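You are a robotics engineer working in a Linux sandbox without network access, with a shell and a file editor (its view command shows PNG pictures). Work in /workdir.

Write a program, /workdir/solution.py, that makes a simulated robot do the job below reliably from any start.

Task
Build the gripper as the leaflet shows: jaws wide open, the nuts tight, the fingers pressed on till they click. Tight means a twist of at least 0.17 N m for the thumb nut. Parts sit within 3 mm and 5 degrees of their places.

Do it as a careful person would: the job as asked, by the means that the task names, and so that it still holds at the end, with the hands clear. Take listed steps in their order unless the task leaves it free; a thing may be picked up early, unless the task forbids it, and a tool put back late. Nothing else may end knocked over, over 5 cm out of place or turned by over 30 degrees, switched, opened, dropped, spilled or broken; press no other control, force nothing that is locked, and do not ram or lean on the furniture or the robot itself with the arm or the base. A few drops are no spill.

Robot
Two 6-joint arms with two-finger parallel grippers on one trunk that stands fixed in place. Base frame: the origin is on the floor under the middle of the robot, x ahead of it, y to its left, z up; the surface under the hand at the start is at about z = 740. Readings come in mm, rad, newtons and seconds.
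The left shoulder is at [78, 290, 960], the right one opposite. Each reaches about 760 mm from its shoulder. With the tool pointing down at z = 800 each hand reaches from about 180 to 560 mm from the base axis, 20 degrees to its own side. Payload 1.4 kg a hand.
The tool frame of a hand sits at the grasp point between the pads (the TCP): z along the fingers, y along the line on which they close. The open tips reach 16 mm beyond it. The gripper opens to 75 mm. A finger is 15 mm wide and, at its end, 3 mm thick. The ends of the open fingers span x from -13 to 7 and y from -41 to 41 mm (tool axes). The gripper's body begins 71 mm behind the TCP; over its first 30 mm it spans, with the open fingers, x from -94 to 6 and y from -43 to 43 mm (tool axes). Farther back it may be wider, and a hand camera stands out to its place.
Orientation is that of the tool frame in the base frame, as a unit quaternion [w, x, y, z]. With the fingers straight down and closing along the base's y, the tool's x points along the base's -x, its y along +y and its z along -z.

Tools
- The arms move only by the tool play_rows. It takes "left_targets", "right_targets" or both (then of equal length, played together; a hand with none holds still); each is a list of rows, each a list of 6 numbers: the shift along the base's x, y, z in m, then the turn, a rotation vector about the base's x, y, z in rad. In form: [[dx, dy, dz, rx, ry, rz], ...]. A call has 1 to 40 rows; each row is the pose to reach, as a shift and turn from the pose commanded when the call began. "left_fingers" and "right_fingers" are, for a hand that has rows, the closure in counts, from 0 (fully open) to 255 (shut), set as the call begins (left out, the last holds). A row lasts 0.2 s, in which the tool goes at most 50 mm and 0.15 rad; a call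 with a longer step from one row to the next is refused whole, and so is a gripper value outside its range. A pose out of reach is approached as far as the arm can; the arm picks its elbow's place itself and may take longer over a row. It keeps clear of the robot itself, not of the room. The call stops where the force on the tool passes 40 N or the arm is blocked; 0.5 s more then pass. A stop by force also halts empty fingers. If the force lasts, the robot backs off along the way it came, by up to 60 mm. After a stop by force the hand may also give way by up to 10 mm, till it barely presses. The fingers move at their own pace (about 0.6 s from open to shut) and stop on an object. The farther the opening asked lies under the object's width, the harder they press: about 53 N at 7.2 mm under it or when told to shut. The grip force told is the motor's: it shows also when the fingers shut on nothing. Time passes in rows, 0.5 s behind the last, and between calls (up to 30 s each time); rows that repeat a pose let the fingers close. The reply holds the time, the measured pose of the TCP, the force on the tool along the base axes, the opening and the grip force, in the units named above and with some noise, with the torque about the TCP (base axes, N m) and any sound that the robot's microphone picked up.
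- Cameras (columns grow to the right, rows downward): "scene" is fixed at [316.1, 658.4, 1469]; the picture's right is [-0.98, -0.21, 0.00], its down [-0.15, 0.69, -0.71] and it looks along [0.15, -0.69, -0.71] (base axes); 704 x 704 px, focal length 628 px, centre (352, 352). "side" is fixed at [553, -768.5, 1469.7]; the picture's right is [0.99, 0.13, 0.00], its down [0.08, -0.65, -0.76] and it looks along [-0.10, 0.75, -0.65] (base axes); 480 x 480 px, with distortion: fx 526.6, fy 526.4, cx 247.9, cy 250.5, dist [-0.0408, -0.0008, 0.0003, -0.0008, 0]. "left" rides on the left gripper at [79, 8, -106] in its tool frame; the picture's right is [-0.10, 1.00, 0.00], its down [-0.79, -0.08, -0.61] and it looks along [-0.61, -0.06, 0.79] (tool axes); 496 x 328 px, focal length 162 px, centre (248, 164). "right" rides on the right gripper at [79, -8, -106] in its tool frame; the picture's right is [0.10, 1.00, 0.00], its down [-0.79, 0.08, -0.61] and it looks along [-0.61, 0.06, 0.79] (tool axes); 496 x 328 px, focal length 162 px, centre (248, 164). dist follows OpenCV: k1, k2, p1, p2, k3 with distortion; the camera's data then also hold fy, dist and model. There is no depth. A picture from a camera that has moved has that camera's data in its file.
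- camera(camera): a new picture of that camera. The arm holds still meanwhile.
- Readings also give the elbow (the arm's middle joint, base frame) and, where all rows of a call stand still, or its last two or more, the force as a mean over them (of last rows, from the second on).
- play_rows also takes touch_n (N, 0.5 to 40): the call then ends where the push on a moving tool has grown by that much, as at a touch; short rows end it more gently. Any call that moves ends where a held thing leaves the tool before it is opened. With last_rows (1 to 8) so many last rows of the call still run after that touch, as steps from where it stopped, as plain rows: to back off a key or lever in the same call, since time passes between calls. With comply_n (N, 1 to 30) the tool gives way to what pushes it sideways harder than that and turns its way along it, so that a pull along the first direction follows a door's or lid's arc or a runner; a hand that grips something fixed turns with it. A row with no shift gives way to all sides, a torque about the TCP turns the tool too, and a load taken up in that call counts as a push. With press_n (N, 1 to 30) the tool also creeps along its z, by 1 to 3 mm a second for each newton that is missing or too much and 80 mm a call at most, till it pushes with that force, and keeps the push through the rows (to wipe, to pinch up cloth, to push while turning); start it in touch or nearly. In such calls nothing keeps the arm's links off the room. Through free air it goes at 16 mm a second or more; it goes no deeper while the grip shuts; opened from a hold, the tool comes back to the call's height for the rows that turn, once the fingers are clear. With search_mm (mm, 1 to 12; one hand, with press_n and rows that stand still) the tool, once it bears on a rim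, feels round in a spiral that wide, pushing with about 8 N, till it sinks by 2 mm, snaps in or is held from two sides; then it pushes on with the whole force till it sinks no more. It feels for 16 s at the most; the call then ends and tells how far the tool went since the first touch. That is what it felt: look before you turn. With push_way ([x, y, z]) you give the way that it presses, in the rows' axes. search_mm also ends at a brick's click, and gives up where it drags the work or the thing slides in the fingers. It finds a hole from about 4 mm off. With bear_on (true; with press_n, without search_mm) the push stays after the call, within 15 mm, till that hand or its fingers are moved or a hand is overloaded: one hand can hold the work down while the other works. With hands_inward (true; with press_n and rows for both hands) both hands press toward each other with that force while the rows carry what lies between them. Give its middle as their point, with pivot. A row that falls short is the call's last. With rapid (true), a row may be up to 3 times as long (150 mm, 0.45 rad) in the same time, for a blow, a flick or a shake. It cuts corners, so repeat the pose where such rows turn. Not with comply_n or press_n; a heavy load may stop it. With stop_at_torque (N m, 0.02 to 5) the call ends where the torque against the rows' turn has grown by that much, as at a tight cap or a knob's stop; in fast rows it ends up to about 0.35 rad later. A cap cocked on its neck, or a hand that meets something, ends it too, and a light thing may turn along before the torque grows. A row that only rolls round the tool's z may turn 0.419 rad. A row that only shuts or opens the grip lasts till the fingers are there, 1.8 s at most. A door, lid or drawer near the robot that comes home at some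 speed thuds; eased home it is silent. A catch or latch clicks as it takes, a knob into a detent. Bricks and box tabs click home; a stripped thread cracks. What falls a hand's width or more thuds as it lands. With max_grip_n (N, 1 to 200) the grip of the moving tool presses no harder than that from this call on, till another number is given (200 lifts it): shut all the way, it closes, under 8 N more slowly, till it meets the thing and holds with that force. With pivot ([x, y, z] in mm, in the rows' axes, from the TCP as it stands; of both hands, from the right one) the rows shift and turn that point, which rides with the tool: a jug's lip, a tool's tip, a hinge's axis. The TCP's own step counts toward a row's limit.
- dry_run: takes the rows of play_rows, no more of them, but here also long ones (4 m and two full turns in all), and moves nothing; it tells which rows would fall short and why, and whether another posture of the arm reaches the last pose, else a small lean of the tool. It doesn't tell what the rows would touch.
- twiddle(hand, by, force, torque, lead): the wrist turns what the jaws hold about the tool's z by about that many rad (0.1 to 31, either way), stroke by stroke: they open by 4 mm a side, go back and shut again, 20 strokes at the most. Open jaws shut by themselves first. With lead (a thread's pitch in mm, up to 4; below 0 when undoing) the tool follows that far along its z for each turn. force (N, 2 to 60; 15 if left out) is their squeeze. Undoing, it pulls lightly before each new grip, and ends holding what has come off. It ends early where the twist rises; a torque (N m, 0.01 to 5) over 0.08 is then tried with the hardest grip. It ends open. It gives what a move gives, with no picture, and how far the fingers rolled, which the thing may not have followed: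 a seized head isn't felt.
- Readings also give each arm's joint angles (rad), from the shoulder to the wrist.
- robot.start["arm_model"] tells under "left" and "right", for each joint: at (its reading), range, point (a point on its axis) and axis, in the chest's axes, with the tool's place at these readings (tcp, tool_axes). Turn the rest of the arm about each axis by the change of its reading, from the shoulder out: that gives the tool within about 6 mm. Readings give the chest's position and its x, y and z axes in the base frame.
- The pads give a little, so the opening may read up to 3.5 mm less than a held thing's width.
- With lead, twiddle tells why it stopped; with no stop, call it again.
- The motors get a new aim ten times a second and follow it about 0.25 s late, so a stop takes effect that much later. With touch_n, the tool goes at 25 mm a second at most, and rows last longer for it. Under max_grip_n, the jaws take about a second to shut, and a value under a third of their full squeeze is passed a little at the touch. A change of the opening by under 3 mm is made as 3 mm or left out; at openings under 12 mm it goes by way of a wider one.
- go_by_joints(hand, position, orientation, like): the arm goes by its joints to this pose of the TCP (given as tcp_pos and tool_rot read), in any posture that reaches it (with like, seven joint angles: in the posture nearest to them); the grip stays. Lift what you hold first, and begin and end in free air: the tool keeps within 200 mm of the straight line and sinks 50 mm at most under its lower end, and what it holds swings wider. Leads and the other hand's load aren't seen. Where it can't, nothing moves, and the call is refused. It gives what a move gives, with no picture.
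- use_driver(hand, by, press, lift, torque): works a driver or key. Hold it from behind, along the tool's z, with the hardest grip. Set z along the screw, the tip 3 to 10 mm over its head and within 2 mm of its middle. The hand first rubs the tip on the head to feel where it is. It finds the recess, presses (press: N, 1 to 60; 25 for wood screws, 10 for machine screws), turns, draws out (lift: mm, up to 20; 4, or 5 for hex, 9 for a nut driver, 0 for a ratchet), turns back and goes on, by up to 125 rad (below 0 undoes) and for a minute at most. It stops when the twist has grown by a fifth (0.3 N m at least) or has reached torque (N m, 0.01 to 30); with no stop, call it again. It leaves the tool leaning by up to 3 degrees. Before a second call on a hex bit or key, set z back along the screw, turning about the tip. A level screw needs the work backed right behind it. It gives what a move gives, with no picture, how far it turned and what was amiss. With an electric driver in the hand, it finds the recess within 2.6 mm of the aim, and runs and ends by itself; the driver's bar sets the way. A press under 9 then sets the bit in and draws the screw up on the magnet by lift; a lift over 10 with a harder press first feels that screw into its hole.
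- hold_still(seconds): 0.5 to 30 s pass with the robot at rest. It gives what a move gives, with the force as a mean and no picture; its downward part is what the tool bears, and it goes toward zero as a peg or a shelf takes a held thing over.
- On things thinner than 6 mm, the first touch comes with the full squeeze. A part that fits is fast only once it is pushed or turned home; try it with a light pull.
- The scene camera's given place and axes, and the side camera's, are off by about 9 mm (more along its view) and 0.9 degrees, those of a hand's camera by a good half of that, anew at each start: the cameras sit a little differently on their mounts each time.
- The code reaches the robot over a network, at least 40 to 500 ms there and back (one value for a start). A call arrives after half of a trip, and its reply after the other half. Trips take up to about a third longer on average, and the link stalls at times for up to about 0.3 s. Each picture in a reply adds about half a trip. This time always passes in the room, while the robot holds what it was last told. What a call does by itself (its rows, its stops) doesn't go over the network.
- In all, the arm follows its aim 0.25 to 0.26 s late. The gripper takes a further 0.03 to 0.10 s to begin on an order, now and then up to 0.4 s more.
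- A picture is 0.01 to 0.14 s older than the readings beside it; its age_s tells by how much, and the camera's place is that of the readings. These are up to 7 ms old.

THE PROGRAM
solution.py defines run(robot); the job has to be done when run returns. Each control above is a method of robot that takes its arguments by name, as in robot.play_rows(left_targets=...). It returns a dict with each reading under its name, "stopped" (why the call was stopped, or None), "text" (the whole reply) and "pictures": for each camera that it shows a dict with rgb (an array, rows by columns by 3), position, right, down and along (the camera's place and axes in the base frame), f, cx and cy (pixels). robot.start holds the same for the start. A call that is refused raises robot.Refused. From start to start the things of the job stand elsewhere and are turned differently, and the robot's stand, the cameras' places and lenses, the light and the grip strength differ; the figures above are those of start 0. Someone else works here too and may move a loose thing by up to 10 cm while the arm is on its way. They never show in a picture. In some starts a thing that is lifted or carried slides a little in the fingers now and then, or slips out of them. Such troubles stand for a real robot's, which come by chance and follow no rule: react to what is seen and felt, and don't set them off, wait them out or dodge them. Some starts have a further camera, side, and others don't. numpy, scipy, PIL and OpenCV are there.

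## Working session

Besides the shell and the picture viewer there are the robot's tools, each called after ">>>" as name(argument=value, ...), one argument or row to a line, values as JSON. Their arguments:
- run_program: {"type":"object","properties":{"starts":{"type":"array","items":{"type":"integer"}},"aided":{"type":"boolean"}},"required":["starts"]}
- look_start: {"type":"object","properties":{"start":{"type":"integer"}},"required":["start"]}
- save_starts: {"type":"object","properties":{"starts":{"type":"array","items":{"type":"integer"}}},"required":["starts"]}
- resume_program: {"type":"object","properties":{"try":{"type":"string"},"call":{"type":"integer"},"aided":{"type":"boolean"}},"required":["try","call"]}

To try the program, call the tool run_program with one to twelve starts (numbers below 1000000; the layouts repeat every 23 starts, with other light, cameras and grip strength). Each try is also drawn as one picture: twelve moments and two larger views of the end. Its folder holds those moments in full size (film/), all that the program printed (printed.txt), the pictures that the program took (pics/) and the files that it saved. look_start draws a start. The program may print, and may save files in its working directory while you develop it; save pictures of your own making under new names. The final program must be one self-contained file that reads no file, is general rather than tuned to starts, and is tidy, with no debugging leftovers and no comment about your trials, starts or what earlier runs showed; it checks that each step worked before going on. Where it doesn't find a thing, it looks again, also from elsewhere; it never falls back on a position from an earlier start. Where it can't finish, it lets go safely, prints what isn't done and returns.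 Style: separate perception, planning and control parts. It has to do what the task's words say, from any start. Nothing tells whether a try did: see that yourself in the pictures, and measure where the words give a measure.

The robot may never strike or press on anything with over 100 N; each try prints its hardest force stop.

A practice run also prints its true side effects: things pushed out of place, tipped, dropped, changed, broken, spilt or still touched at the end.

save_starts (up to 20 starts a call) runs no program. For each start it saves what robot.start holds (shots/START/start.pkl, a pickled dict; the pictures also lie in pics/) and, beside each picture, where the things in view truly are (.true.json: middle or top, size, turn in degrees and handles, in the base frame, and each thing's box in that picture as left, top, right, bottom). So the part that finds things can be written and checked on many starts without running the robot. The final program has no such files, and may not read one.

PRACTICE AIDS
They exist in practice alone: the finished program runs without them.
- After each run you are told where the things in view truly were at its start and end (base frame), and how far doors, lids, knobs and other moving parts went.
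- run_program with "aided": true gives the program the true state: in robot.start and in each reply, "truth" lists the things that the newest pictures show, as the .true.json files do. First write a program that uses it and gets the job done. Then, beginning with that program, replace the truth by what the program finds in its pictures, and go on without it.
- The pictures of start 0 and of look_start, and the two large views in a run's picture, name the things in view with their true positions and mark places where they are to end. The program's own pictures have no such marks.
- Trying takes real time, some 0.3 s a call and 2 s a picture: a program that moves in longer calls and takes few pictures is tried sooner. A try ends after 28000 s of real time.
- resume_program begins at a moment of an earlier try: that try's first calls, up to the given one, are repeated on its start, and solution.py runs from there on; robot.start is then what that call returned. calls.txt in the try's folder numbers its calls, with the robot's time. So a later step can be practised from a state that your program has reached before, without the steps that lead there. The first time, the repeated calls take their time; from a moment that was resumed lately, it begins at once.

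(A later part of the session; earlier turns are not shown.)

```bash
cd /workdir && ls && wc -l src/*.py
```

```text
build.py
dev.py
e1.py
e2.py
e3.py
e4.py
e5.py
e50.py
e51.py
e6.py
ed.py
exp
fake.py
leaf.py
lg.sh
models0.py
pics
refit.py
runs
shots
show.py
solution.py
src
src_v1
src_v2
src_v3
src_v4
src_v5
start0
t1.py
t10.py
t11.py
t12.py
t13.py
t14.py
t15.py
t16.py
t17.py
t18.py
t19.py
t2.py
t20.py
t21.py
t22.py
t23.py
t24.py
t25.py
t26.py
t27.py
t28.py
t29.py
t3.py
t30.py
t31.py
t32.py
t33.py
t34.py
t35.py
t36.py
t37.py
t38.py
t39.py
t4.py
t40.py
t41.py
t42.py
t43.py
t44.py
t5.py
t50.py
t51.py
t52.py
t53.py
t54.py
t55.py
t56.py
t57.py
t58.py
t59.py
t6.py
t60.py
t61.py
t62.py
t7.py
t8.py
t9.py
tm.py
tools.py
truth.py
undef.py
v
    96 src/10_geometry.py
   169 src/20_shape.py
   142 src/30_parts.py
    71 src/35_kinematics.py
   241 src/40_vision.py
   217 src/45_detect.py
   309 src/50_world.py
   301 src/55_plan.py
   169 src/60_arm.py
   274 src/70_skills.py
   283 src/75_fitting.py
   235 src/80_job.py
  2507 total
```

```bash
cd /workdir && cat src/45_detect.py
```

```text
# ======================================================================================
# Perception, part 2: finding things in a picture without knowing where they are.
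# ======================================================================================

TABLE_EDGE, FARTHEST = 165.0, 800.0  # the least x of a part, and its greatest distance from a shoulder
COARSEST = 2.4  # mm per pixel
# The colour by which each kind of part is spotted, and the other materials that can pass for a colour.
COLOURS = {kind: "yellow" if kind == "nut" else SHAPES[kind].material for kind in COUNTS}
LOOK_ALIKES = {"yellow": ("brass",), "orange": ("brass",), "dark": ("gripper", "steel")}


def paint(picture, bodies, corner=(0, 0), size=None):
    """An image of the bodies' materials (0 elsewhere), drawn from the lowest solid to the highest."""
    image = np.zeros(picture.free.shape if size is None else size[::-1], np.uint8)
    solids = [(apply(frame, corners), material) for shape, frame in bodies for corners, material in shape.solids
              if apply(inverse(picture.camera) @ frame, corners)[:, 2].max() > 0]
    for corners, material in sorted(solids, key=lambda solid: solid[0][:, 2].max()):
        pixels = np.clip(picture.project(corners) - corner, -2000, 2000)
        cv2.fillConvexPoly(image, cv2.convexHull(np.rint(16 * pixels).astype(np.int32)), int(material), cv2.LINE_8, 4)
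    return image


def crop(image, corner, size):
    return cv2.warpAffine(image, np.float32([[1, 0, -corner[0]], [0, 1, -corner[1]]]), tuple(int(n) for n in size), flags=cv2.INTER_NEAREST)


def slide(picture, open_area, bodies, frame, reach):
    """Slide the bodies over the table, by at most `reach` pixels, to where their colours are. Gives score and pose."""
    placed = [(shape, frame @ offset) for shape, offset in bodies]
    pixels = np.concatenate([picture.project(apply(at, shape.corners)) for shape, at in placed])
    corner = np.floor(pixels.min(0)).astype(int)
    size = np.ceil(pixels.max(0)).astype(int) - corner + 1
    if size.max() > 600:
        return -np.inf, frame
    labels = paint(picture, placed, corner, tuple(size))
    window, score = (corner - reach, size + 2 * reach), 0
    for material in np.unique(labels[labels > MATERIAL["steel"]]):
        if material == MATERIAL["plate"]:
            votes = -0.5 * crop(picture.likeness("dark"), *window)
        else:
            votes = 2 * crop(picture.likeness(MATERIALS[material]), *window) - 1
        score = score + cv2.matchTemplate(votes * crop(open_area, *window), np.float32(labels == material), cv2.TM_CCORR)
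    _, best, _, place = cv2.minMaxLoc(score)
    middle = apply(placed[0][1], placed[0][0].middle)
    moved = picture.on_plane(picture.project(middle) + place - reach, middle[2])
    return best, shifted(frame, moved - middle)


def blobs(picture, material, open_area, smallest, largest):
    """Patches of a material on the table, with an area between two bounds in square mm: (place, pixels, radius)."""
    mask = np.uint8(picture.likeness(material) * open_area > 0.5)
    count, labels, stats, centres = cv2.connectedComponentsWithStats(mask)
    found = []
    for index in 1 + np.flatnonzero(stats[1:, cv2.CC_STAT_AREA] >= 12):
        place = picture.on_plane(centres[index], TABLE_Z + 10)
        depth = apply(inverse(picture.camera), place)[2]
        area = stats[index, cv2.CC_STAT_AREA] * (depth / picture.f) ** 2
        if smallest < area < largest and depth < COARSEST * picture.f and place[0] > TABLE_EDGE and reach_to(place) < FARTHEST:
            found.append((place, stats[index, cv2.CC_STAT_AREA], int(stats[index, 2:4].max() / 2)))
    return sorted(found, key=lambda blob: -blob[1])


def on_table(frame, shift, height, tilt, turn):
    """Covariance, in the frame's own axes, of a thing that lies on the table."""
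    axes = np.kron(np.eye(2), frame[:3, :3].T)
    return axes @ spread((shift, shift, height), (tilt, tilt, turn)) @ axes.T


def stands_on_table(picture, bodies):
    """Whether the table, and not the leaflet with its drawings of the same parts, is seen around the bodies."""
    mask = np.uint8(paint(picture, bodies) > 0)
    ring = (grown(mask, 5) > grown(mask, 2)) & (picture.free > 0)
    return ring.any() and np.mean(picture.likeness("table")[ring]) > 0.45


def headings(period):
    return np.arange(0, period - 0.01, (15 if period > 1 else 7.5) * DEG) if period else [0]


def match_lying(picture, open_area, known, kinds, blob, habit):
    """The kind and the fit of the part that explains a blob best; `habit` favours the rests in which the kit is laid out."""
    (place, pixels, radius), guesses, fits = blob, [], []
    for kind in kinds:
        for index, (lying, period) in enumerate(RESTS[kind]):
            slid = [slide(picture, open_area, [(SHAPES[kind], np.eye(4))], pose((*place[:2], 0), rot_z(turn)) @ lying, radius)
                    for turn in headings(period)]
            guesses += [(score, kind, index, frame) for score, frame in sorted(slid, key=lambda guess: -guess[0])[:2]]
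    guesses.sort(key=lambda guess: -guess[0])
    for score, kind, index, frame in guesses[:6]:
        if score > max(0.2 * pixels, 0.6 * guesses[0][0]):
            doubt = on_table(frame, 6, 2.5, 0.7, 8 if RESTS[kind][index][1] else 0.01)
            fit = fit_pose(picture, [(SHAPES[kind], np.eye(4))], frame, doubt, known, reaches=(4, 3, 2))
            fits.append((fit.agreement + 0.3 * score / guesses[0][0] + habit[kind] * (index in USUAL_RESTS.get(kind, (0,))), kind, fit))
    return max(fits, key=lambda entry: entry[0])[1:] if fits else (None, None)


def find_parts(picture, known, kinds, habit):
    """The parts that the picture shows on the table besides the `known` bodies: a list of (kind, fit)."""
    found = []
    open_area = np.float32(grown(paint(picture, known + picture.hand), 2) == 0)
    for colour in dict.fromkeys(COLOURS[kind] for kind in kinds):
        tried = []
        while patches := [blob for blob in blobs(picture, colour, open_area, 130, 2600 if colour == "dark" else 9000)
                          if all(norm(blob[0] - place) > 4 for place in tried)]:
            tried.append(patches[0][0])
            kind, fit = match_lying(picture, open_area, known, [kind for kind in kinds if COLOURS[kind] == colour], patches[0], habit)
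            if fit and fit.good(0.75 if colour == "dark" else 0.55):
                body = [(SHAPES[kind], fit.pose)]
                if look_at(picture, *body[0], ())[0] > 0.7 and stands_on_table(picture, body):
                    found.append((kind, fit))
                    open_area *= grown(paint(picture, body), 2) == 0
    return found


def count_teeth(picture, fit, doubt, others):
    """Most of a rack's outline also fits a tooth or two along."""
    seeds = [fit.pose @ pose((teeth * TOOTH_PITCH, 0, 0)) for teeth in (-2, -1, 1, 2)]
    fits = [fit_pose(picture, [(SHAPES["rack"], np.eye(4))], seed, doubt, others, reaches=(3, 2)) for seed in seeds]
    return max([fit] + fits, key=lambda fit: fit.agreement)


def settle_way_up(picture, fit, others):
    """A nut's outline is much the same either way up, but only the upright one has an evenly lit top."""
    shape, eye = SHAPES["nut"], picture.camera[:3, 3]
    top = apply(fit.pose, shape.middle) + UP * shape.middle[2]
    spots = np.array([top + radius * turn[:3, 0] for radius in (5.2, 6.4, 7.6, 8.8) for turn in turns(24)])
    spots = spots[(cast_rays(others + picture.hand, eye, spots - eye, 1.0)[0] > 1) & picture.usable(picture.project(spots))]
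    if len(spots) < 60:
        return fit
    unevenness = np.log(lookup(picture.rgb, picture.project(spots)[None])[0].sum(1) + 1).std()
    log("uneven", unevenness, fit.pose[2, 2])
    if (unevenness < 0.1) == (fit.pose[2, 2] > 0):
        return fit
    turned = fit.pose @ flipped("nut")
    other = fit_pose(picture, [(shape, np.eye(4))], turned, on_table(turned, 3, 2, 0.5, 0.01), others, search=6, reaches=(4, 3, 2), tries=2)
    return other if other.good() else fit


def find_slid(picture, body, pads, poor, compact):
    """Search for a held body that may have slid down or swung between the `pads`; `poor` is its fit where it was expected."""
    downwards, shift = np.r_[pads[2, :3] * (1, 0, 1), 0, 0, 0], 2 if compact else 5
    doubt = spread((shift, 0.25, shift), (0.3, 3 if compact else 7, 0.3)) + 8 ** 2 * np.outer(downwards, downwards)
    best = poor
    for swing in sorted(range(-105, 106, 15), key=abs) if poor.agreement < 0.5 else [0]:
        fit = fit_pose(picture, body, pads @ pose(rotation=rot_y(swing * DEG)), doubt, search=12 if compact else 24, reaches=(5, 3, 2), tries=3, blur=0.4)
        if fit.good(best.agreement + 0.05, 0.7 * poor.samples):
            best = fit
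        if best.good(0.8):
            break
    return best


def perches(kind, terrain, eye, place):
    """Poses, level or leaning, in which a part could be borne by what lies on the line of sight to a place."""
    shape, leans = SHAPES[kind], [np.eye(3)] + [rot_exp(0.45 * turn[:3, 0]) for turn in turns(6)]
    heights = TABLE_Z + np.arange(100, -1, -2.0)
    frames = np.array([pose(eye + (place - eye) * (z - eye[2]) / (place[2] - eye[2])) for z in heights])
    for (lying, period), lean in itertools.product(RESTS[kind], leans):
        for turn in headings(period):
            frames[:, :3, :3] = lean @ rot_z(turn) @ lying[:3, :3]
            free = terrain.clearance(frames, shape.edges[::3, :3] - shape.middle, 0) > -3
            for frame in frames[:-1][free[:-1] & ~free[1:]][-2:]:
                yield frame @ pose(-shape.middle)


def find_perched(picture, known, kind, barred):
    """Search for a part that lies on or against the `known` bodies, away from the `barred` places."""
    shape, colour, terrain, fits = SHAPES[kind], COLOURS[kind], Terrain(known), []
    alike = np.isin(paint(picture, known), [MATERIAL[name] for name in (colour, *LOOK_ALIKES.get(colour, ()))])
    open_area = np.float32(grown(np.uint8(alike) + paint(picture, picture.hand), 2) == 0)
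    for place, pixels, radius in blobs(picture, colour, open_area, 100, 14000)[:4]:
        guesses = [slide(picture, open_area, [(shape, np.eye(4))], frame, radius) for frame in perches(kind, terrain, picture.camera[:3, 3], place)]
        for score, frame in sorted(guesses, key=lambda guess: -guess[0])[:10]:
            if score > 0.2 * pixels:
                fit = fit_pose(picture, [(shape, np.eye(4))], frame, on_table(frame, 5, 5, 12, 8), known, reaches=(5, 4, 3, 2, 2))
                share, likeness = look_at(picture, shape, fit.pose, known)
                afloat = abs(terrain.clearance(fit.pose[None], shape.edges[:, :3], 0)[0])
                if fit.good(0.7, 20) and share > 0.5 and likeness > 0.45 and all(gap(fit.pose, at) > 20 for at in barred):
                    fits.append((fit.agreement + 0.3 * score / pixels + 0.2 * fit.detail - afloat / 60, fit))
    return max(fits, key=lambda entry: entry[0])[1] if fits else None


def find_leaflet(picture):
    """The pose of the middle of the leaflet's lower edge, which has paper just behind it and none before it; None if there is no such edge."""
    cell, best = 3, (0.25, None)
    grid = np.stack(np.meshgrid(np.arange(550, 860, cell), np.arange(-600, 600, cell), [0], indexing="ij"), -1)[:, :, 0]
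    for turn in np.arange(-8, 9) * DEG:
        places = apply(pose(TABLE_Z * UP, rot_z(turn)), grid)
        pixels = picture.project(places)
        paper = lookup(picture.likeness("paper"), pixels) * picture.usable(pixels)
        score = cv2.blur(paper[3:] - paper[:-3], (int(LEAFLET_WIDTH / cell), 3), borderType=cv2.BORDER_CONSTANT)
        row, column = np.unravel_index(score.argmax(), score.shape)
        if score[row, column] > best[0]:
            best = score[row, column], pose(places[row + 1, column], rot_z(turn))
    log("leaflet", best[0], None if best[1] is None else untwist(best[1]) * (1, 1, 1, 57, 57, 57))
    return best[1]


def find_palm(picture, assembly, others=(), near=None):
    """Search for the palm with the parts that are on it, near a pose or anywhere."""
    open_area = np.float32(grown(paint(picture, picture.hand), 2) == 0)
    if near is None:
        places = [place for place, _, _ in blobs(picture, "dark", open_area, 500, 3500)]
        seeds = [pose((*place[:2], TABLE_Z), rot_z(turn * DEG)) @ pose((-52, 0, 0)) for place in places for turn in range(0, 360, 12)]
        reach, doubt = 15, (3, 1)
    else:
        seeds = [raised(near, height) @ pose(rotation=rot_z(turn * DEG)) for turn in range(-42, 43, 6) for height in (-10, 10)]
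        reach, doubt = 130, (12, 3.5)
    guesses = []
    for seed in seeds:
        pixels = int(min(100, reach * picture.f / norm(seed[:3, 3] - picture.camera[:3, 3])))
        guesses.append(slide(picture, open_area, assembly, seed, pixels))
    guesses.sort(key=lambda guess: -guess[0])
    fits = [fit_pose(picture, assembly, frame, on_table(frame, 10, *doubt, 6), others, search=8, reaches=(8, 6, 4, 3, 2)) for _, frame in guesses[:6]]
    return max(fits, key=lambda fit: fit.agreement * (fit.samples > 60), default=Fit(np.eye(4), None))
```

```bash
cd /workdir && cat src/50_world.py src/40_vision.py
```

```text
# ======================================================================================
# Perception, part 3: what is known of the table, and how far off the arms' readings are.
# ======================================================================================

ARM_ERRORS = np.r_[np.array([15, 15, 15, 40, 40, 40]) / 1000, 3, 3, 3, np.ones(3) * 1.5 * DEG]
ARM_NOISE = np.r_[np.array([1.2, 1.2, 1.2, 2, 2, 2]) / 1000, 0.25, 0.25, 0.25, np.ones(3) * 0.1 * DEG]


def fit_mount(arm):
    """Find the true place of a hand's camera from its view of the hand's own jaws."""
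    data = arm.robot.camera(camera=arm.name)["pictures"][arm.name]
    picture, bodies = Picture(data, arm.mount), hand_bodies(arm.side, arm.opening)
    axes = np.eye(6)
    axes[:3, :3], axes[:3, 3:] = arm.mount[:3, :3], np.cross(np.eye(3), arm.mount[:3, 3])
    prior = axes @ spread((3, 3, 6), 0.35) @ axes.T
    tries = [fit_pose(picture, bodies, pose(arm.mount[:3, 2] * depth), prior, search=16, reaches=(8, 5, 3)) for depth in range(-12, 13, 6)]
    fit = fit_pose(picture, bodies, max(tries, key=lambda fit: fit.agreement).pose, prior, reaches=(3, 3))
    log("mount", arm.name, fit.agreement, untwist(fit.pose) * (1, 1, 1, 57, 57, 57))
    return inverse(fit.pose) @ arm.mount


class Calibration:
    """A Kalman filter over the palm's place on the table (x, y, turn) and the errors of both arms."""

    def __init__(self, arms):
        self.slices = {arm: slice(3 + 12 * i, 15 + 12 * i) for i, arm in enumerate(arms)}
        self.state = np.zeros(3 + 12 * len(arms))
        self.covariance = np.diag(np.r_[np.zeros(3), np.tile(ARM_ERRORS, len(arms))] ** 2)

    def palm(self, state=None):
        x, y, turn = (self.state if state is None else state)[:3]
        return pose((x, y, TABLE_Z), rot_z(turn))

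    def move_palm(self, frame):
        """Take the palm to be at about this pose, with no trust in it."""
        self.state[:3] = *frame[:2, 3], heading(frame[:, 0])
        self.covariance[:3], self.covariance[:, :3] = 0, 0
        self.unsettle(40)

    def unsettle(self, shift):
        """The palm may have been pushed by about so many mm."""
        self.covariance[:3, :3] += np.diag([shift, shift, shift / 80]) ** 2

    def update(self, arm, seen, covariance):
        """Take in the palm's pose in the frame of the arm's camera."""
        def miss(state):
            return untwist(inverse(arm.tool(state[self.slices[arm]]) @ arm.mount @ seen) @ self.palm(state))

        state = self.state
        for _ in range(2):
            now = miss(state)
            slope = np.array([miss(state + step) - now for step in 1e-4 * np.eye(len(state))]).T / 1e-4
            wobble = slope[:, self.slices[arm]] * ARM_NOISE
            total = slope @ self.covariance @ slope.T + wobble @ wobble.T + 4 * covariance
            gain = self.covariance @ slope.T @ np.linalg.inv(total)
            news = now + slope @ (self.state - state)
            state = self.state - gain @ news
        surprise = news @ np.linalg.solve(total, news)
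        if surprise < 40:
            self.state, self.covariance = state, self.covariance - gain @ slope @ self.covariance
            for each, part in self.slices.items():
                each.errors = state[part]
        return surprise


class Part:
    """A part of the kit. Its pose is in the base frame while it is loose, and in the palm's once it is fitted."""

    def __init__(self, kind, frame, perched=False):
        self.kind, self.pose, self.shape = kind, frame, SHAPES[kind]
        self.perched = perched  # it lies on or against something
        self.missed = False  # the last look or grip at its place did not find it
        self.fast = kind not in ("nut", "finger", "pad")  # once fitted, it needs no more pressing or turning
        self.efforts = self.trials = 0  # strokes or pushes that it has had at its place, and attempts to tighten it

    def middle(self):
        return apply(self.pose, self.shape.middle)

    def overlaps(self, other):
        core = self.shape.middle + (self.shape.high - self.shape.low) * np.array(list(itertools.product((-0.3, 0, 0.3), repeat=3)))
        local = apply(inverse(other.pose) @ self.pose, core)
        return ((local > other.shape.low) & (local < other.shape.high)).all(1).mean() > 0.25

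    def rest(self):
        """The index of the way in which it lies, and the turn of its own frame with which it lies so."""
        def unlike(index, turn):
            lying = RESTS[self.kind][index][0]
            tilt = norm((self.pose @ turn)[2, :3] - lying[2, :3])
            return round(tilt + abs(apply(lying, self.shape.middle)[2] - self.middle()[2]) / 100, 3)

        return min(itertools.product(range(len(RESTS[self.kind])), SYMMETRIES[self.kind]), key=lambda pair: unlike(*pair))

    def lay(self, frame):
        """Take it to lie on the table as near to this pose as it can."""
        self.pose, self.perched = frame, False
        index, turn = self.rest()
        lying = RESTS[self.kind][index][0] @ inverse(turn)
        self.pose = pose((*self.middle()[:2], 0), rot_z(heading((frame @ inverse(lying))[:, 0]))) @ lying
        return self


class World:
    def __init__(self, arms):
        self.calibration = Calibration(arms)
        self.loose, self.fitted, self.stand, self.leaflet = [], [], None, None
        self.missing = {}  # for each kind of which a part has to be looked for: where it was last
        self.strayed = set()  # kinds of which a part has fallen, so that it may lie any way up
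        self.phantoms = []  # poses at which a perched part was found and then not confirmed

    @property
    def palm(self):
        return self.calibration.palm()

    def on_palm(self, kind):
        return [part for part in self.fitted if part.kind == kind]

    def assembly(self, kinds=tuple(SHAPES)):
        return [(PALM, np.eye(4))] + [(part.shape, part.pose) for part in self.fitted if part.kind in kinds]

    def bodies(self, without=None):
        palm = self.palm
        built = [(PALM, palm)] + [(part.shape, palm @ part.pose) for part in self.fitted if part is not without]
        return (built * (without is None or without.kind != "palm") + [(part.shape, part.pose) for part in self.loose if part is not without]
                + [(STAND, self.stand)] * (self.stand is not None))

    def terrain(self, without=None, reserved=()):
        return Terrain(self.bodies(without) + list(reserved) + [(LEAFLET, self.leaflet)] * (self.leaflet is not None))

    def open_places(self, kind):
        """The places for a kind of part, in the palm's frame, that are still empty."""
        if kind in BEARERS:
            bearer, offset = BEARERS[kind]
            places = [part.pose @ offset for part in self.on_palm(bearer)]
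        else:
            places = PLACES[kind]
        return [place for place in places if all(gap(part.pose, place) > 20 for part in self.on_palm(kind))]

    def see_palm(self, arm, picture, others=()):
        """The palm's pose as this picture shows it, or None. It also refines the calibration."""
        def hidden_by(frame, firm):
            return list(others) + [(part.shape, frame @ part.pose) for part in self.fitted if part.kind not in firm]

        palm, firm = self.palm, ("wheel", "keeper")
        fit = fit_pose(picture, self.assembly(firm), palm, spread(3, 1), hidden_by(palm, firm), search=10, reaches=(5, 3, 2), tries=2)
        if not fit.good(0.72, 50):
            found = find_palm(picture, self.assembly(), others, near=palm).pose
            fit = max(fit, fit_pose(picture, self.assembly(firm), found, spread(3, 1), hidden_by(found, firm)), key=lambda fit: fit.agreement)
        if not fit.good(0.55 if gap(fit.pose, palm) < 6 else 0.62, 50):
            return None
        fit = fit_pose(picture, self.assembly(firm[:1]), fit.pose, spread(1.5, 0.7), hidden_by(fit.pose, firm[:1]), reaches=(2, 2))
        seen = inverse(picture.camera) @ fit.pose
        if self.calibration.update(arm, seen, fit.covariance) >= 40:
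            self.calibration.move_palm(fit.pose)
            self.calibration.update(arm, seen, fit.covariance)
        picture.camera, picture.hand = arm.tool() @ arm.mount, hand_bodies(arm.side, arm.opening, arm.tool())
        log("palm", arm.name, round(fit.agreement, 2), fit.samples, untwist(inverse(self.palm) @ picture.camera @ seen) * (1, 1, 1, 57, 57, 57))
        return picture.camera @ seen

    def lay(self, part, frame):
        """Take a loose part to lie near this pose: on the table or, if it is a keeper, on the stand's rails."""
        part.lay(frame)
        if part.kind == "keeper" and self.stand is not None:
            local = inverse(self.stand) @ part.pose
            if abs(local[0, 3]) < 18 and abs(local[1, 3]) < 48 and abs(wrap(heading(local[:, 0]), HALF)) < 0.4:
                part.pose[2, 3] = TABLE_Z + STAND_HEIGHT
        return part

    def see_lying(self, picture, part, others):
        """Fit a loose part near its known place; None unless it is there."""
        index, _ = part.rest()
        scale = picture.f / max(apply(inverse(picture.camera), part.middle())[2], 1)
        others = self.bodies(part) + list(others)
        if scale < (0.7 if part.perched else 1 / COARSEST) or look_at(picture, part.shape, part.pose, others)[0] < 0.5:
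            return None
        doubt = on_table(part.pose, 10, 5 if part.kind == "keeper" else 2, 0.5, 8 if RESTS[part.kind][index][1] else 0.01)
        if part.perched:
            doubt = on_table(part.pose, 6, 5, 8, 8)
        fit = fit_pose(picture, [(part.shape, np.eye(4))], part.pose, doubt, others, search=min(24, 22 * scale), reaches=(6, 4, 2), tries=3)
        if part.kind == "rack":
            fit = count_teeth(picture, fit, doubt, others)
        likeness = look_at(picture, part.shape, fit.pose, others)[1]
        part.missed = not fit.good(0.6) or likeness < 0.3
        if part.missed:
            log("missed", part.kind, part.middle(), fit.agreement, fit.samples, likeness)
            if likeness < 0.15 and scale > 0.6:
                self.forget(part)
            return None
        if part.kind == "nut" and part.kind in self.strayed and index < 2 and not part.perched and scale > 0.75:
            fit = settle_way_up(picture, fit, others)
        if part.perched:
            part.pose = fit.pose
        else:
            self.lay(part, fit.pose)
        return fit

    def forget(self, part):
        if part in self.loose:
            self.loose.remove(part)
            self.phantoms += [part.pose] * part.perched

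    def lose(self, part, place):
        """The part has fallen, or is not at its place on the palm."""
        self.fitted = [each for each in self.fitted if each is not part]
        self.missing[part.kind] = place
        self.strayed.add(part.kind)

    def known_bodies(self):
        return [body for body in self.bodies() if not any(part.missed and body[1] is part.pose for part in self.loose)]

    def known(self, kind):
        return sum(part.kind == kind and not part.missed for part in self.loose + self.fitted)

    def see_loose(self, picture, others=()):
        """Bring the loose parts up to date with a picture. Gives the fits of the known parts that it shows."""
        fits = {part: self.see_lying(picture, part, others) for part in list(self.loose)}
        habit = {kind: 0.03 if kind in self.strayed else 0.15 for kind in COUNTS}
        for kinds in ([kind for kind in COUNTS if kind != "pad"], ["pad"]):
            for kind, fit in find_parts(picture, self.known_bodies() + [(PALM_SURROUND, self.palm)] + list(others), kinds, habit):
                part = self.lay(Part(kind, fit.pose), fit.pose)
                self.add(part, [each for each in fits if fits[each]])
                fits[part] = fit
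            self.merge_twins(fits)
            self.place_stand()
        return fits

    def merge_twins(self, fits):
        """Two parts of a kind at one place are one part; the better fit stays."""
        ranked = sorted(self.loose, key=lambda part: -fits[part].agreement if fits.get(part) else 0)
        for better, worse in itertools.combinations(ranked, 2):
            if better.kind == worse.kind and better in self.loose and worse in self.loose and worse.overlaps(better):
                log("twin", worse.kind, worse.middle())
                self.loose.remove(worse)
                fits[worse] = None

    def see_perched(self, picture, kind):
        fit = find_perched(picture, self.known_bodies(), kind, self.phantoms[-3:])
        if fit:
            log("perched", kind, fit.agreement, fit.samples, fit.detail, fit.pose[2, :3])
            self.add(Part(kind, fit.pose, perched=True), [part for part in self.loose if not part.missed])

    def add(self, new, confirmed):
        """Take in a part that was found; it replaces one of its kind that cannot be where it was thought to be."""
        kin = [part for part in self.loose if part.kind == new.kind]
        complete = len(kin) + len(self.on_palm(new.kind)) >= COUNTS[new.kind]
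        doubtful = [part for part in kin if part not in confirmed and (gap(part.pose, new.pose) < 30 or complete and part.missed)]
        log("found", new.kind, new.rest()[0], new.middle(), len(doubtful))
        if doubtful:
            self.loose.remove(min(doubtful, key=lambda part: gap(part.pose, new.pose)))
        self.loose.append(new)

    def place_stand(self):
        """The stand is under the two keepers as long as they lie side by side."""
        keepers = [part for part in self.loose if part.kind == "keeper" and not part.perched]
        if len(keepers) == 2 and abs(gap(keepers[0].pose, keepers[1].pose) - 2 * STAND_OFFSET) < 6:
            across = keepers[1].middle() - keepers[0].middle()
            self.stand = pose((*(keepers[0].middle() + across / 2)[:2], TABLE_Z), rot_z(heading(across) + math.pi / 2))
            for keeper in keepers:
                keeper.pose[2, 3] = TABLE_Z + STAND_HEIGHT

    def see_fitted(self, picture, palm, part, others=(), slack=1.0, search=True):
        """Fit a part on the palm near its known place; the fit's pose is in the palm's frame."""
        doubt = {"pinion": spread(0.15 * slack, (0.1, 0.1, 8)), "rack": spread((3, 0.4 * slack, 0.2 * slack), (0.3, 0.2, 0.3)),
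                 "finger": spread((2, 0.7 * slack, 0.7 * slack), slack), "nut": spread((0.4, 0.4, 0.8 * slack), 0.4 * slack),
                 "pad": spread((0.8, 0.8, 1.3 * slack), 0.4 * slack)}.get(part.kind, spread(0.4 * slack, 0.4 * slack))
        others = [(PALM, palm)] + [(each.shape, palm @ each.pose) for each in self.fitted if each is not part] + list(others)
        fit = fit_pose(picture, [(part.shape, np.eye(4))], palm @ part.pose, doubt, others,
                       search={"rack": 14, "pad": 12}.get(part.kind, 0) * search, reaches=(4, 3, 2), tries=3)
        fit.share, fit.likeness = look_at(picture, part.shape, fit.pose, others)
        fit.pose = inverse(palm) @ fit.pose
        log("fitted", part.kind, fit.agreement, fit.samples, fit.share, fit.likeness, untwist(inverse(part.pose) @ fit.pose) * (1, 1, 1, 57, 57, 57))
< truncated lines 271-296 >
...():
            self.slide_rack(rack, travel)
        if seen and self.on_palm("keeper"):
            agreement, travel = max(seen.values())
            for rack in self.on_palm("rack"):
                if rack not in seen or abs(seen[rack][1] - travel) > 2:
                    self.slide_rack(rack, travel)


def travel_of(rack):
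    """How far out a rack in the palm's frame is; the jaws are wide open at RACK_STOP."""
    return rack[0, 3] * np.sign(rack[1, 3])


# ======================================================================================
# Perception, part 1: pictures, and fitting a shape's edges to them.
# ======================================================================================

# For each coloured material: its hue, the hue's tolerance and the least saturation that tells it from table and plate.
HUES = {"green": (115, 28, 0.16), "yellow": (43, 13, 0.22), "brass": (30, 26, 0.22), "orange": (16, 14, 0.22),
        "purple": (278, 28, 0.1), "teal": (172, 22, 0.2)}
# Blur makes things look smaller than they are, by about so many pixels all round.
EDGE_BIAS, EDGE_DOUBT = -0.33, 0.15
TABLE_TINT = np.array([0.93, 1.0, 1.04], np.float32)


def camera_pose(data):
    axes = np.array([data["right"], data["down"], data["along"]], float).T
    return pose(data["position"], Rotation.from_matrix(axes).as_matrix())


class Picture:
    """One image with the pose of its camera and a mask of the pixels that the robot's own hand leaves free."""

    def __init__(self, data, camera, arm=None):
        self.rgb = data["rgb"].astype(np.float32)
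        self.f, self.centre = data["f"], np.array([data["cx"], data["cy"]]) - 0.5
        self.camera, self.arm = camera, arm
        self.free = np.ones(self.rgb.shape[:2], np.uint8)
        self.hand, self._maps = [], {}
        coarse = self.rgb[::4, ::4].reshape(-1, 3) + 1
        bluish = coarse[(coarse[:, 2] > 1.01 * coarse[:, 0]) & (coarse[:, 0] > 0.7 * coarse[:, 2])
                        & (coarse[:, 1] > coarse[:, 0]) & (coarse[:, 1] > 40)]
        table = np.median(bluish, axis=0) if len(bluish) > 200 else np.median(coarse) * TABLE_TINT
        self.balance = (TABLE_TINT / table).astype(np.float32)

    def project(self, points):
        local = apply(inverse(self.camera), points)
        return self.centre + self.f * local[..., :2] / np.maximum(local[..., 2:], 1e-3)

    def rays(self, pixels):
        flat = (np.asarray(pixels, float) - self.centre) / self.f
        return np.concatenate([flat, np.ones(flat.shape[:-1] + (1,))], -1) @ self.camera[:3, :3].T

    def on_plane(self, pixels, z):
        rays, eye = self.rays(pixels), self.camera[:3, 3]
        return eye + rays * ((z - eye[2]) / np.minimum(rays[..., 2:], -1e-3))

    def usable(self, pixels, border=3):
        height, width = self.free.shape
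        u, v = np.clip(pixels[..., 0], -1, width), np.clip(pixels[..., 1], -1, height)
        inside = (u >= border) & (u < width - 1 - border) & (v >= border) & (v < height - 1 - border)
        return inside & (self.free[np.rint(v * inside).astype(int), np.rint(u * inside).astype(int)] > 0)

    def likeness(self, material):
        """How much each pixel looks like the material, from 0 to 1."""
        if material not in self._maps:
            if "hsv" not in self._maps:
                self._maps["hsv"] = cv2.cvtColor(cv2.GaussianBlur(self.rgb, (0, 0), 0.5) * self.balance, cv2.COLOR_RGB2HSV)
            hue, saturation, value = cv2.split(self._maps["hsv"])
            if material in HUES:
                middle, width, pale = HUES[material]
                away = np.abs((hue - middle + 180) % 360 - 180)
                found = ramp(away, 1.3 * width, 0.7 * width) * ramp(saturation, pale, 1.9 * pale) * ramp(saturation * value, 0.04, 0.1)
            elif material == "paper":
                found = ramp(value, 1.05, 1.35) * ramp(np.abs((hue + 150) % 360 - 180), 90, 60)
            elif material == "table":
                found = ramp(value, 1.5, 1.3) * ramp(value, 0.3, 0.45) * ramp(saturation, 0.32, 0.22)
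            else:
                found = ramp(value, 0.62, 0.36) * ramp(saturation * value, 0.16, 0.09)
            self._maps[material] = found.astype(np.float32)
        return self._maps[material]


def lookup(image, pixels):
    """Bilinear samples of an image at an array of pixels (rows x columns x 2)."""
    return cv2.remap(image, pixels.astype(np.float32), None, cv2.INTER_LINEAR, borderMode=cv2.BORDER_REPLICATE)


class Outline:
    """The visible edge samples of some bodies in a picture. Normals point away from the body's own material."""

    def __init__(self, picture, bodies, others=(), creases=False):
        eye, rows, index = picture.camera[:3, 3], [], []
        for number, (shape, frame) in enumerate(bodies):
            local = shape.outline(apply(inverse(frame), eye))
            rows.append(np.c_[apply(frame, local[:, :3]), local[:, 3:6] @ frame[:3, :3].T, local[:, 6]])
            index.append(np.c_[np.full(len(local), number), np.arange(len(local))])
        rows, index = np.concatenate(rows), np.concatenate(index)
        scene = list(bodies) + list(others) + picture.hand
        keep = picture.usable(picture.project(rows[:, :3])) & (rows[:, 6] != MATERIAL["steel"])
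        rows, index = rows[keep], index[keep]
        keep = cast_rays(scene, eye, rows[:, :3] - eye, 0.15)[0] > 1
        rows, index = rows[keep], index[keep]
        pixels = picture.project(rows[:, :3])
        tangents = picture.project(rows[:, :3] + 0.1 * rows[:, 3:6]) - pixels
        stretch = norm(tangents, axis=1) + 1e-9
        normals = np.c_[tangents[:, 1], -tangents[:, 0]] / stretch[:, None]
        sides = np.concatenate([pixels - 0.9 * normals, pixels + 0.9 * normals])
        _, material, facing, _ = cast_rays(scene, eye, picture.rays(sides))
        material, facing = material.reshape(2, -1), facing.reshape(2, -1, 3)
        own, rim = rows[:, 6].astype(int), rows[:, 6] < 0
        own[rim] = material[0, rim]
        inside = material == own
        normals[inside[1] & ~inside[0]] *= -1
        beyond = np.where(inside[0], material[1], material[0])
        contour = (inside[0] != inside[1]) & ~((own == MATERIAL["dark"]) & (beyond == MATERIAL["gripper"]))
        crease = inside.all(0) & (rim | ((facing[0] * facing[1]).sum(1) < 0.6)) & (own > MATERIAL["dark"])
        plate = own == MATERIAL["plate"]
        crease |= plate & ~rim & (contour | ((facing[0] * facing[1]).sum(1) < 0.6))
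        contour &= ~plate
        keep = contour | (crease & creases)
        self.points, self.pixels, self.normals = rows[keep, :3], pixels[keep], normals[keep]
        self.material, self.contour, self.index = own[keep], contour[keep], index[keep]
        self.weight = np.minimum(1, 10 * stretch[keep])

    def __len__(self):
        return len(self.points)

    def _likeness(self, picture, pixels):
        result = np.zeros(pixels.shape[:2], np.float32)
        for material in np.unique(self.material):
            rows = self.material == material
            result[rows] = lookup(picture.likeness(MATERIALS[material]), pixels[rows])
        return result

    def shade(self, picture):
        """For each sample: how dark it is on both sides, so that an edge might not show."""
        return lookup(picture.likeness("dark"), self.pixels[:, None] + np.array([-1.5, 1.5])[:, None] * self.normals[:, None]).min(1)

    def best_shifts(self, picture, motion, reach, count):
        """The shifts, at most `reach` pixels, after which the material lies just inside the outline and not outside it.

        `motion` tells how each sample moves with a shift (samples x 2 x 2)."""
        stride = 1.0 if reach < 6 else 1.5
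        steps = np.arange(-int(reach / stride), int(reach / stride) + 1) * stride
        shifts = np.stack(np.meshgrid(steps, steps), -1).reshape(-1, 2)
        moved, normals = self.pixels[:, None] + (motion @ shifts.T).transpose(0, 2, 1), self.normals[:, None]
        contrast = self._likeness(picture, moved - 1.5 * normals) - self._likeness(picture, moved + 2 * normals)
        weight = self.weight * self.contour
        score = weight @ contrast / (weight.sum() + 1e-6) - 0.04 * (shifts ** 2).sum(1) / reach ** 2
        around = cv2.dilate(np.float32(score).reshape(len(steps), -1), np.ones((3, 3))).ravel()
        peaks = np.flatnonzero((np.float32(score) >= around) & (score >= score.max() - 0.3 * abs(score.max())))
        return shifts[peaks[np.argsort(-score[peaks])[:count]]]

    def candidates(self, picture, reach):
        """Up to three edges along each sample's normal: their offsets in pixels and their credibility."""
        offsets = np.arange(-reach - 2, reach + 2.01, 0.5)
        line = self.pixels[:, None] + offsets[None, :, None] * self.normals[:, None]
        along = np.c_[-self.normals[:, 1], self.normals[:, 0]][:, None] * 0.7
        profile = (lookup(picture.rgb, line - along) + lookup(picture.rgb, line) + lookup(picture.rgb, line + along)) / 3
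        profile = (profile[:, :-2] + 2 * profile[:, 1:-1] + profile[:, 2:]) / 4
        slope = norm(profile[:, 2:] - profile[:, :-2], axis=2)
        left, middle, right = slope[:, 1:-3], slope[:, 2:-2], slope[:, 3:-1]
        like, chroma = self._likeness(picture, line), np.ptp(profile * picture.balance, axis=2) + 0.01
        inner, outer = like[:, 1:-7], like[:, 7:-1]
        farther = self._likeness(picture, line[:, 7:-1] + 1.5 * self.normals[:, None])
        bare = np.minimum(outer, np.maximum(farther, chroma[:, 6:] / chroma[:, :-6]))
        plain = (self.material <= MATERIAL["dark"])[:, None]
        level = profile.sum(2) + 15
        darker = ramp(level[:, 6:] / level[:, :-6], 1.15, 1.7) * (0.3 + 0.7 * inner)
        fitting = np.where(plain, darker, ramp(inner - bare, 0.1, 0.6))
        fitting = np.where(self.contour[:, None], fitting, 0.5 * np.maximum(inner, outer))
        # Glare and shade can hide the colours, so from close by any edge counts a little.
        floor = 0.35 if reach <= 3 else 0.1
        score = (floor + (1 - floor) * fitting) * ramp(middle, 5, 16) * ((middle >= left) & (middle > right))
        place = offsets[4:-4] + 0.25 * (left - right) / np.minimum(left - 2 * middle + right, -1e-6)
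        order = np.argsort(-score, axis=1)[:, :3]
        return np.take_along_axis(place, order, 1), np.take_along_axis(score, order, 1)


def look_at(picture, shape, frame, others):
    """The share of a body that the picture can show, and how much that share looks like the body's material."""
    corners = apply(frame, shape.corners)
    if apply(inverse(picture.camera), corners)[:, 2].min() < 20:
        return 0.0, 0.0
    eye, pixels = picture.camera[:3, 3], picture.project(corners)
    grid = np.stack(np.meshgrid(*np.linspace(pixels.min(0), pixels.max(0), 24).T), -1).reshape(-1, 2)
    grid = grid[cast_rays([(shape, frame)], eye, picture.rays(grid), 1.0)[3] == 0]
    seen = picture.usable(grid) & (cast_rays([(shape, frame)] + list(others) + picture.hand, eye, picture.rays(grid))[3] == 0)
    if not seen.any():
        return 0.0, 0.0
    return seen.mean(), lookup(picture.likeness(shape.material), grid[seen][None]).mean()


class Fit:
    """Result of `fit_pose`: the pose, its covariance in its own axes, and the shares of the contour and of the creases that agree."""

    def __init__(self, frame, covariance, agreement=0.0, samples=0, detail=0.0):
        self.pose, self.covariance, self.agreement, self.samples, self.detail = frame, covariance, agreement, samples, detail

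    def good(self, agreement=0.6, samples=12):
        return self.agreement >= agreement and self.samples >= samples


def spread(shift, turn):
    """Covariance of a pose from standard deviations in mm and degrees."""
    return np.diag(np.r_[np.ones(3) * shift, np.ones(3) * np.asarray(turn) * DEG] ** 2)


def pixel_jacobian(picture, frame, points):
    """How the pixels of points that ride on `frame` move with a twist in the frame's axes (points x 2 x 6)."""
    to_camera = inverse(picture.camera) @ frame
    local = apply(inverse(frame), points)
    seen = apply(to_camera, local)
    shift = picture.f / seen[:, 2, None, None] * (to_camera[:2, :3] - (seen[:, :2] / seen[:, 2:])[:, :, None] * to_camera[2, :3])
    return np.concatenate([shift, np.cross(local[:, None], shift)], 2)


def refine_pose(picture, bodies, frame, start, prior, others, reaches):
    for reach in reaches:
        outline = Outline(picture, [(shape, frame @ offset) for shape, offset in bodies], others, creases=reach <= 2)
        if len(outline) < 6:
            return Fit(start, np.linalg.inv(prior)[:6, :6])
        places, scores = outline.candidates(picture, reach)
        jacobian = np.c_[np.einsum("nij,ni->nj", pixel_jacobian(picture, frame, outline.points), outline.normals), outline.contour]
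        drift, step, rows = np.r_[untwist(inverse(start) @ frame), -EDGE_BIAS], np.zeros(7), np.arange(len(outline))
        trust = 4.0 / (1 + len(outline) / 350)
        for width in np.r_[np.geomspace(0.7 * reach, 0.45, 7), 0.45]:
            misses = places - (jacobian @ step)[:, None]
            votes = scores / (1 + (misses / width) ** 2) ** 2
            best = votes.argmax(1)
            weight = votes[rows, best] * outline.weight * trust
            information = prior + jacobian.T @ (jacobian * weight[:, None])
            step = np.linalg.solve(information, jacobian.T @ (weight * places[rows, best]) - prior @ drift)
        frame = frame @ twist(step[:6])
    agrees, contour = ((np.abs(misses) < 0.8) & (scores > 0.25)).any(1), outline.contour
    counts = np.where(agrees, 1, 1 - 0.7 * outline.shade(picture))
    agreement, detail = (agrees[rows].sum() / (counts[rows].sum() + 1e-6) for rows in (contour, ~contour))
    return Fit(frame, np.linalg.inv(information)[:6, :6], agreement, contour.sum(), detail)


def fit_pose(picture, bodies, frame, covariance, others=(), search=0.0, reaches=(4, 2), tries=1, blur=EDGE_DOUBT):
    """Move `frame`, on which the (shape, pose) `bodies` ride, until their edges lie on the picture's.

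    With `search`, the fit starts from the `tries` best places within so many pixels."""
    prior, seeds = np.linalg.inv(block_diag(covariance, blur ** 2)), [frame]
    if search:
        outline = Outline(picture, [(shape, frame @ offset) for shape, offset in bodies], others)
        if len(outline) >= 6:
            jacobian = pixel_jacobian(picture, frame, outline.points)[..., :3]
            mean = jacobian.mean(0)
            gain = covariance[:3, :3] @ mean.T @ np.linalg.inv(mean @ covariance[:3, :3] @ mean.T + 0.25 * np.eye(2))
            seeds = [frame @ pose(gain @ shift) for shift in outline.best_shifts(picture, jacobian @ gain, search, tries)]
    return max((refine_pose(picture, bodies, seed, frame, prior, others, reaches) for seed in seeds), key=lambda fit: fit.agreement)
```

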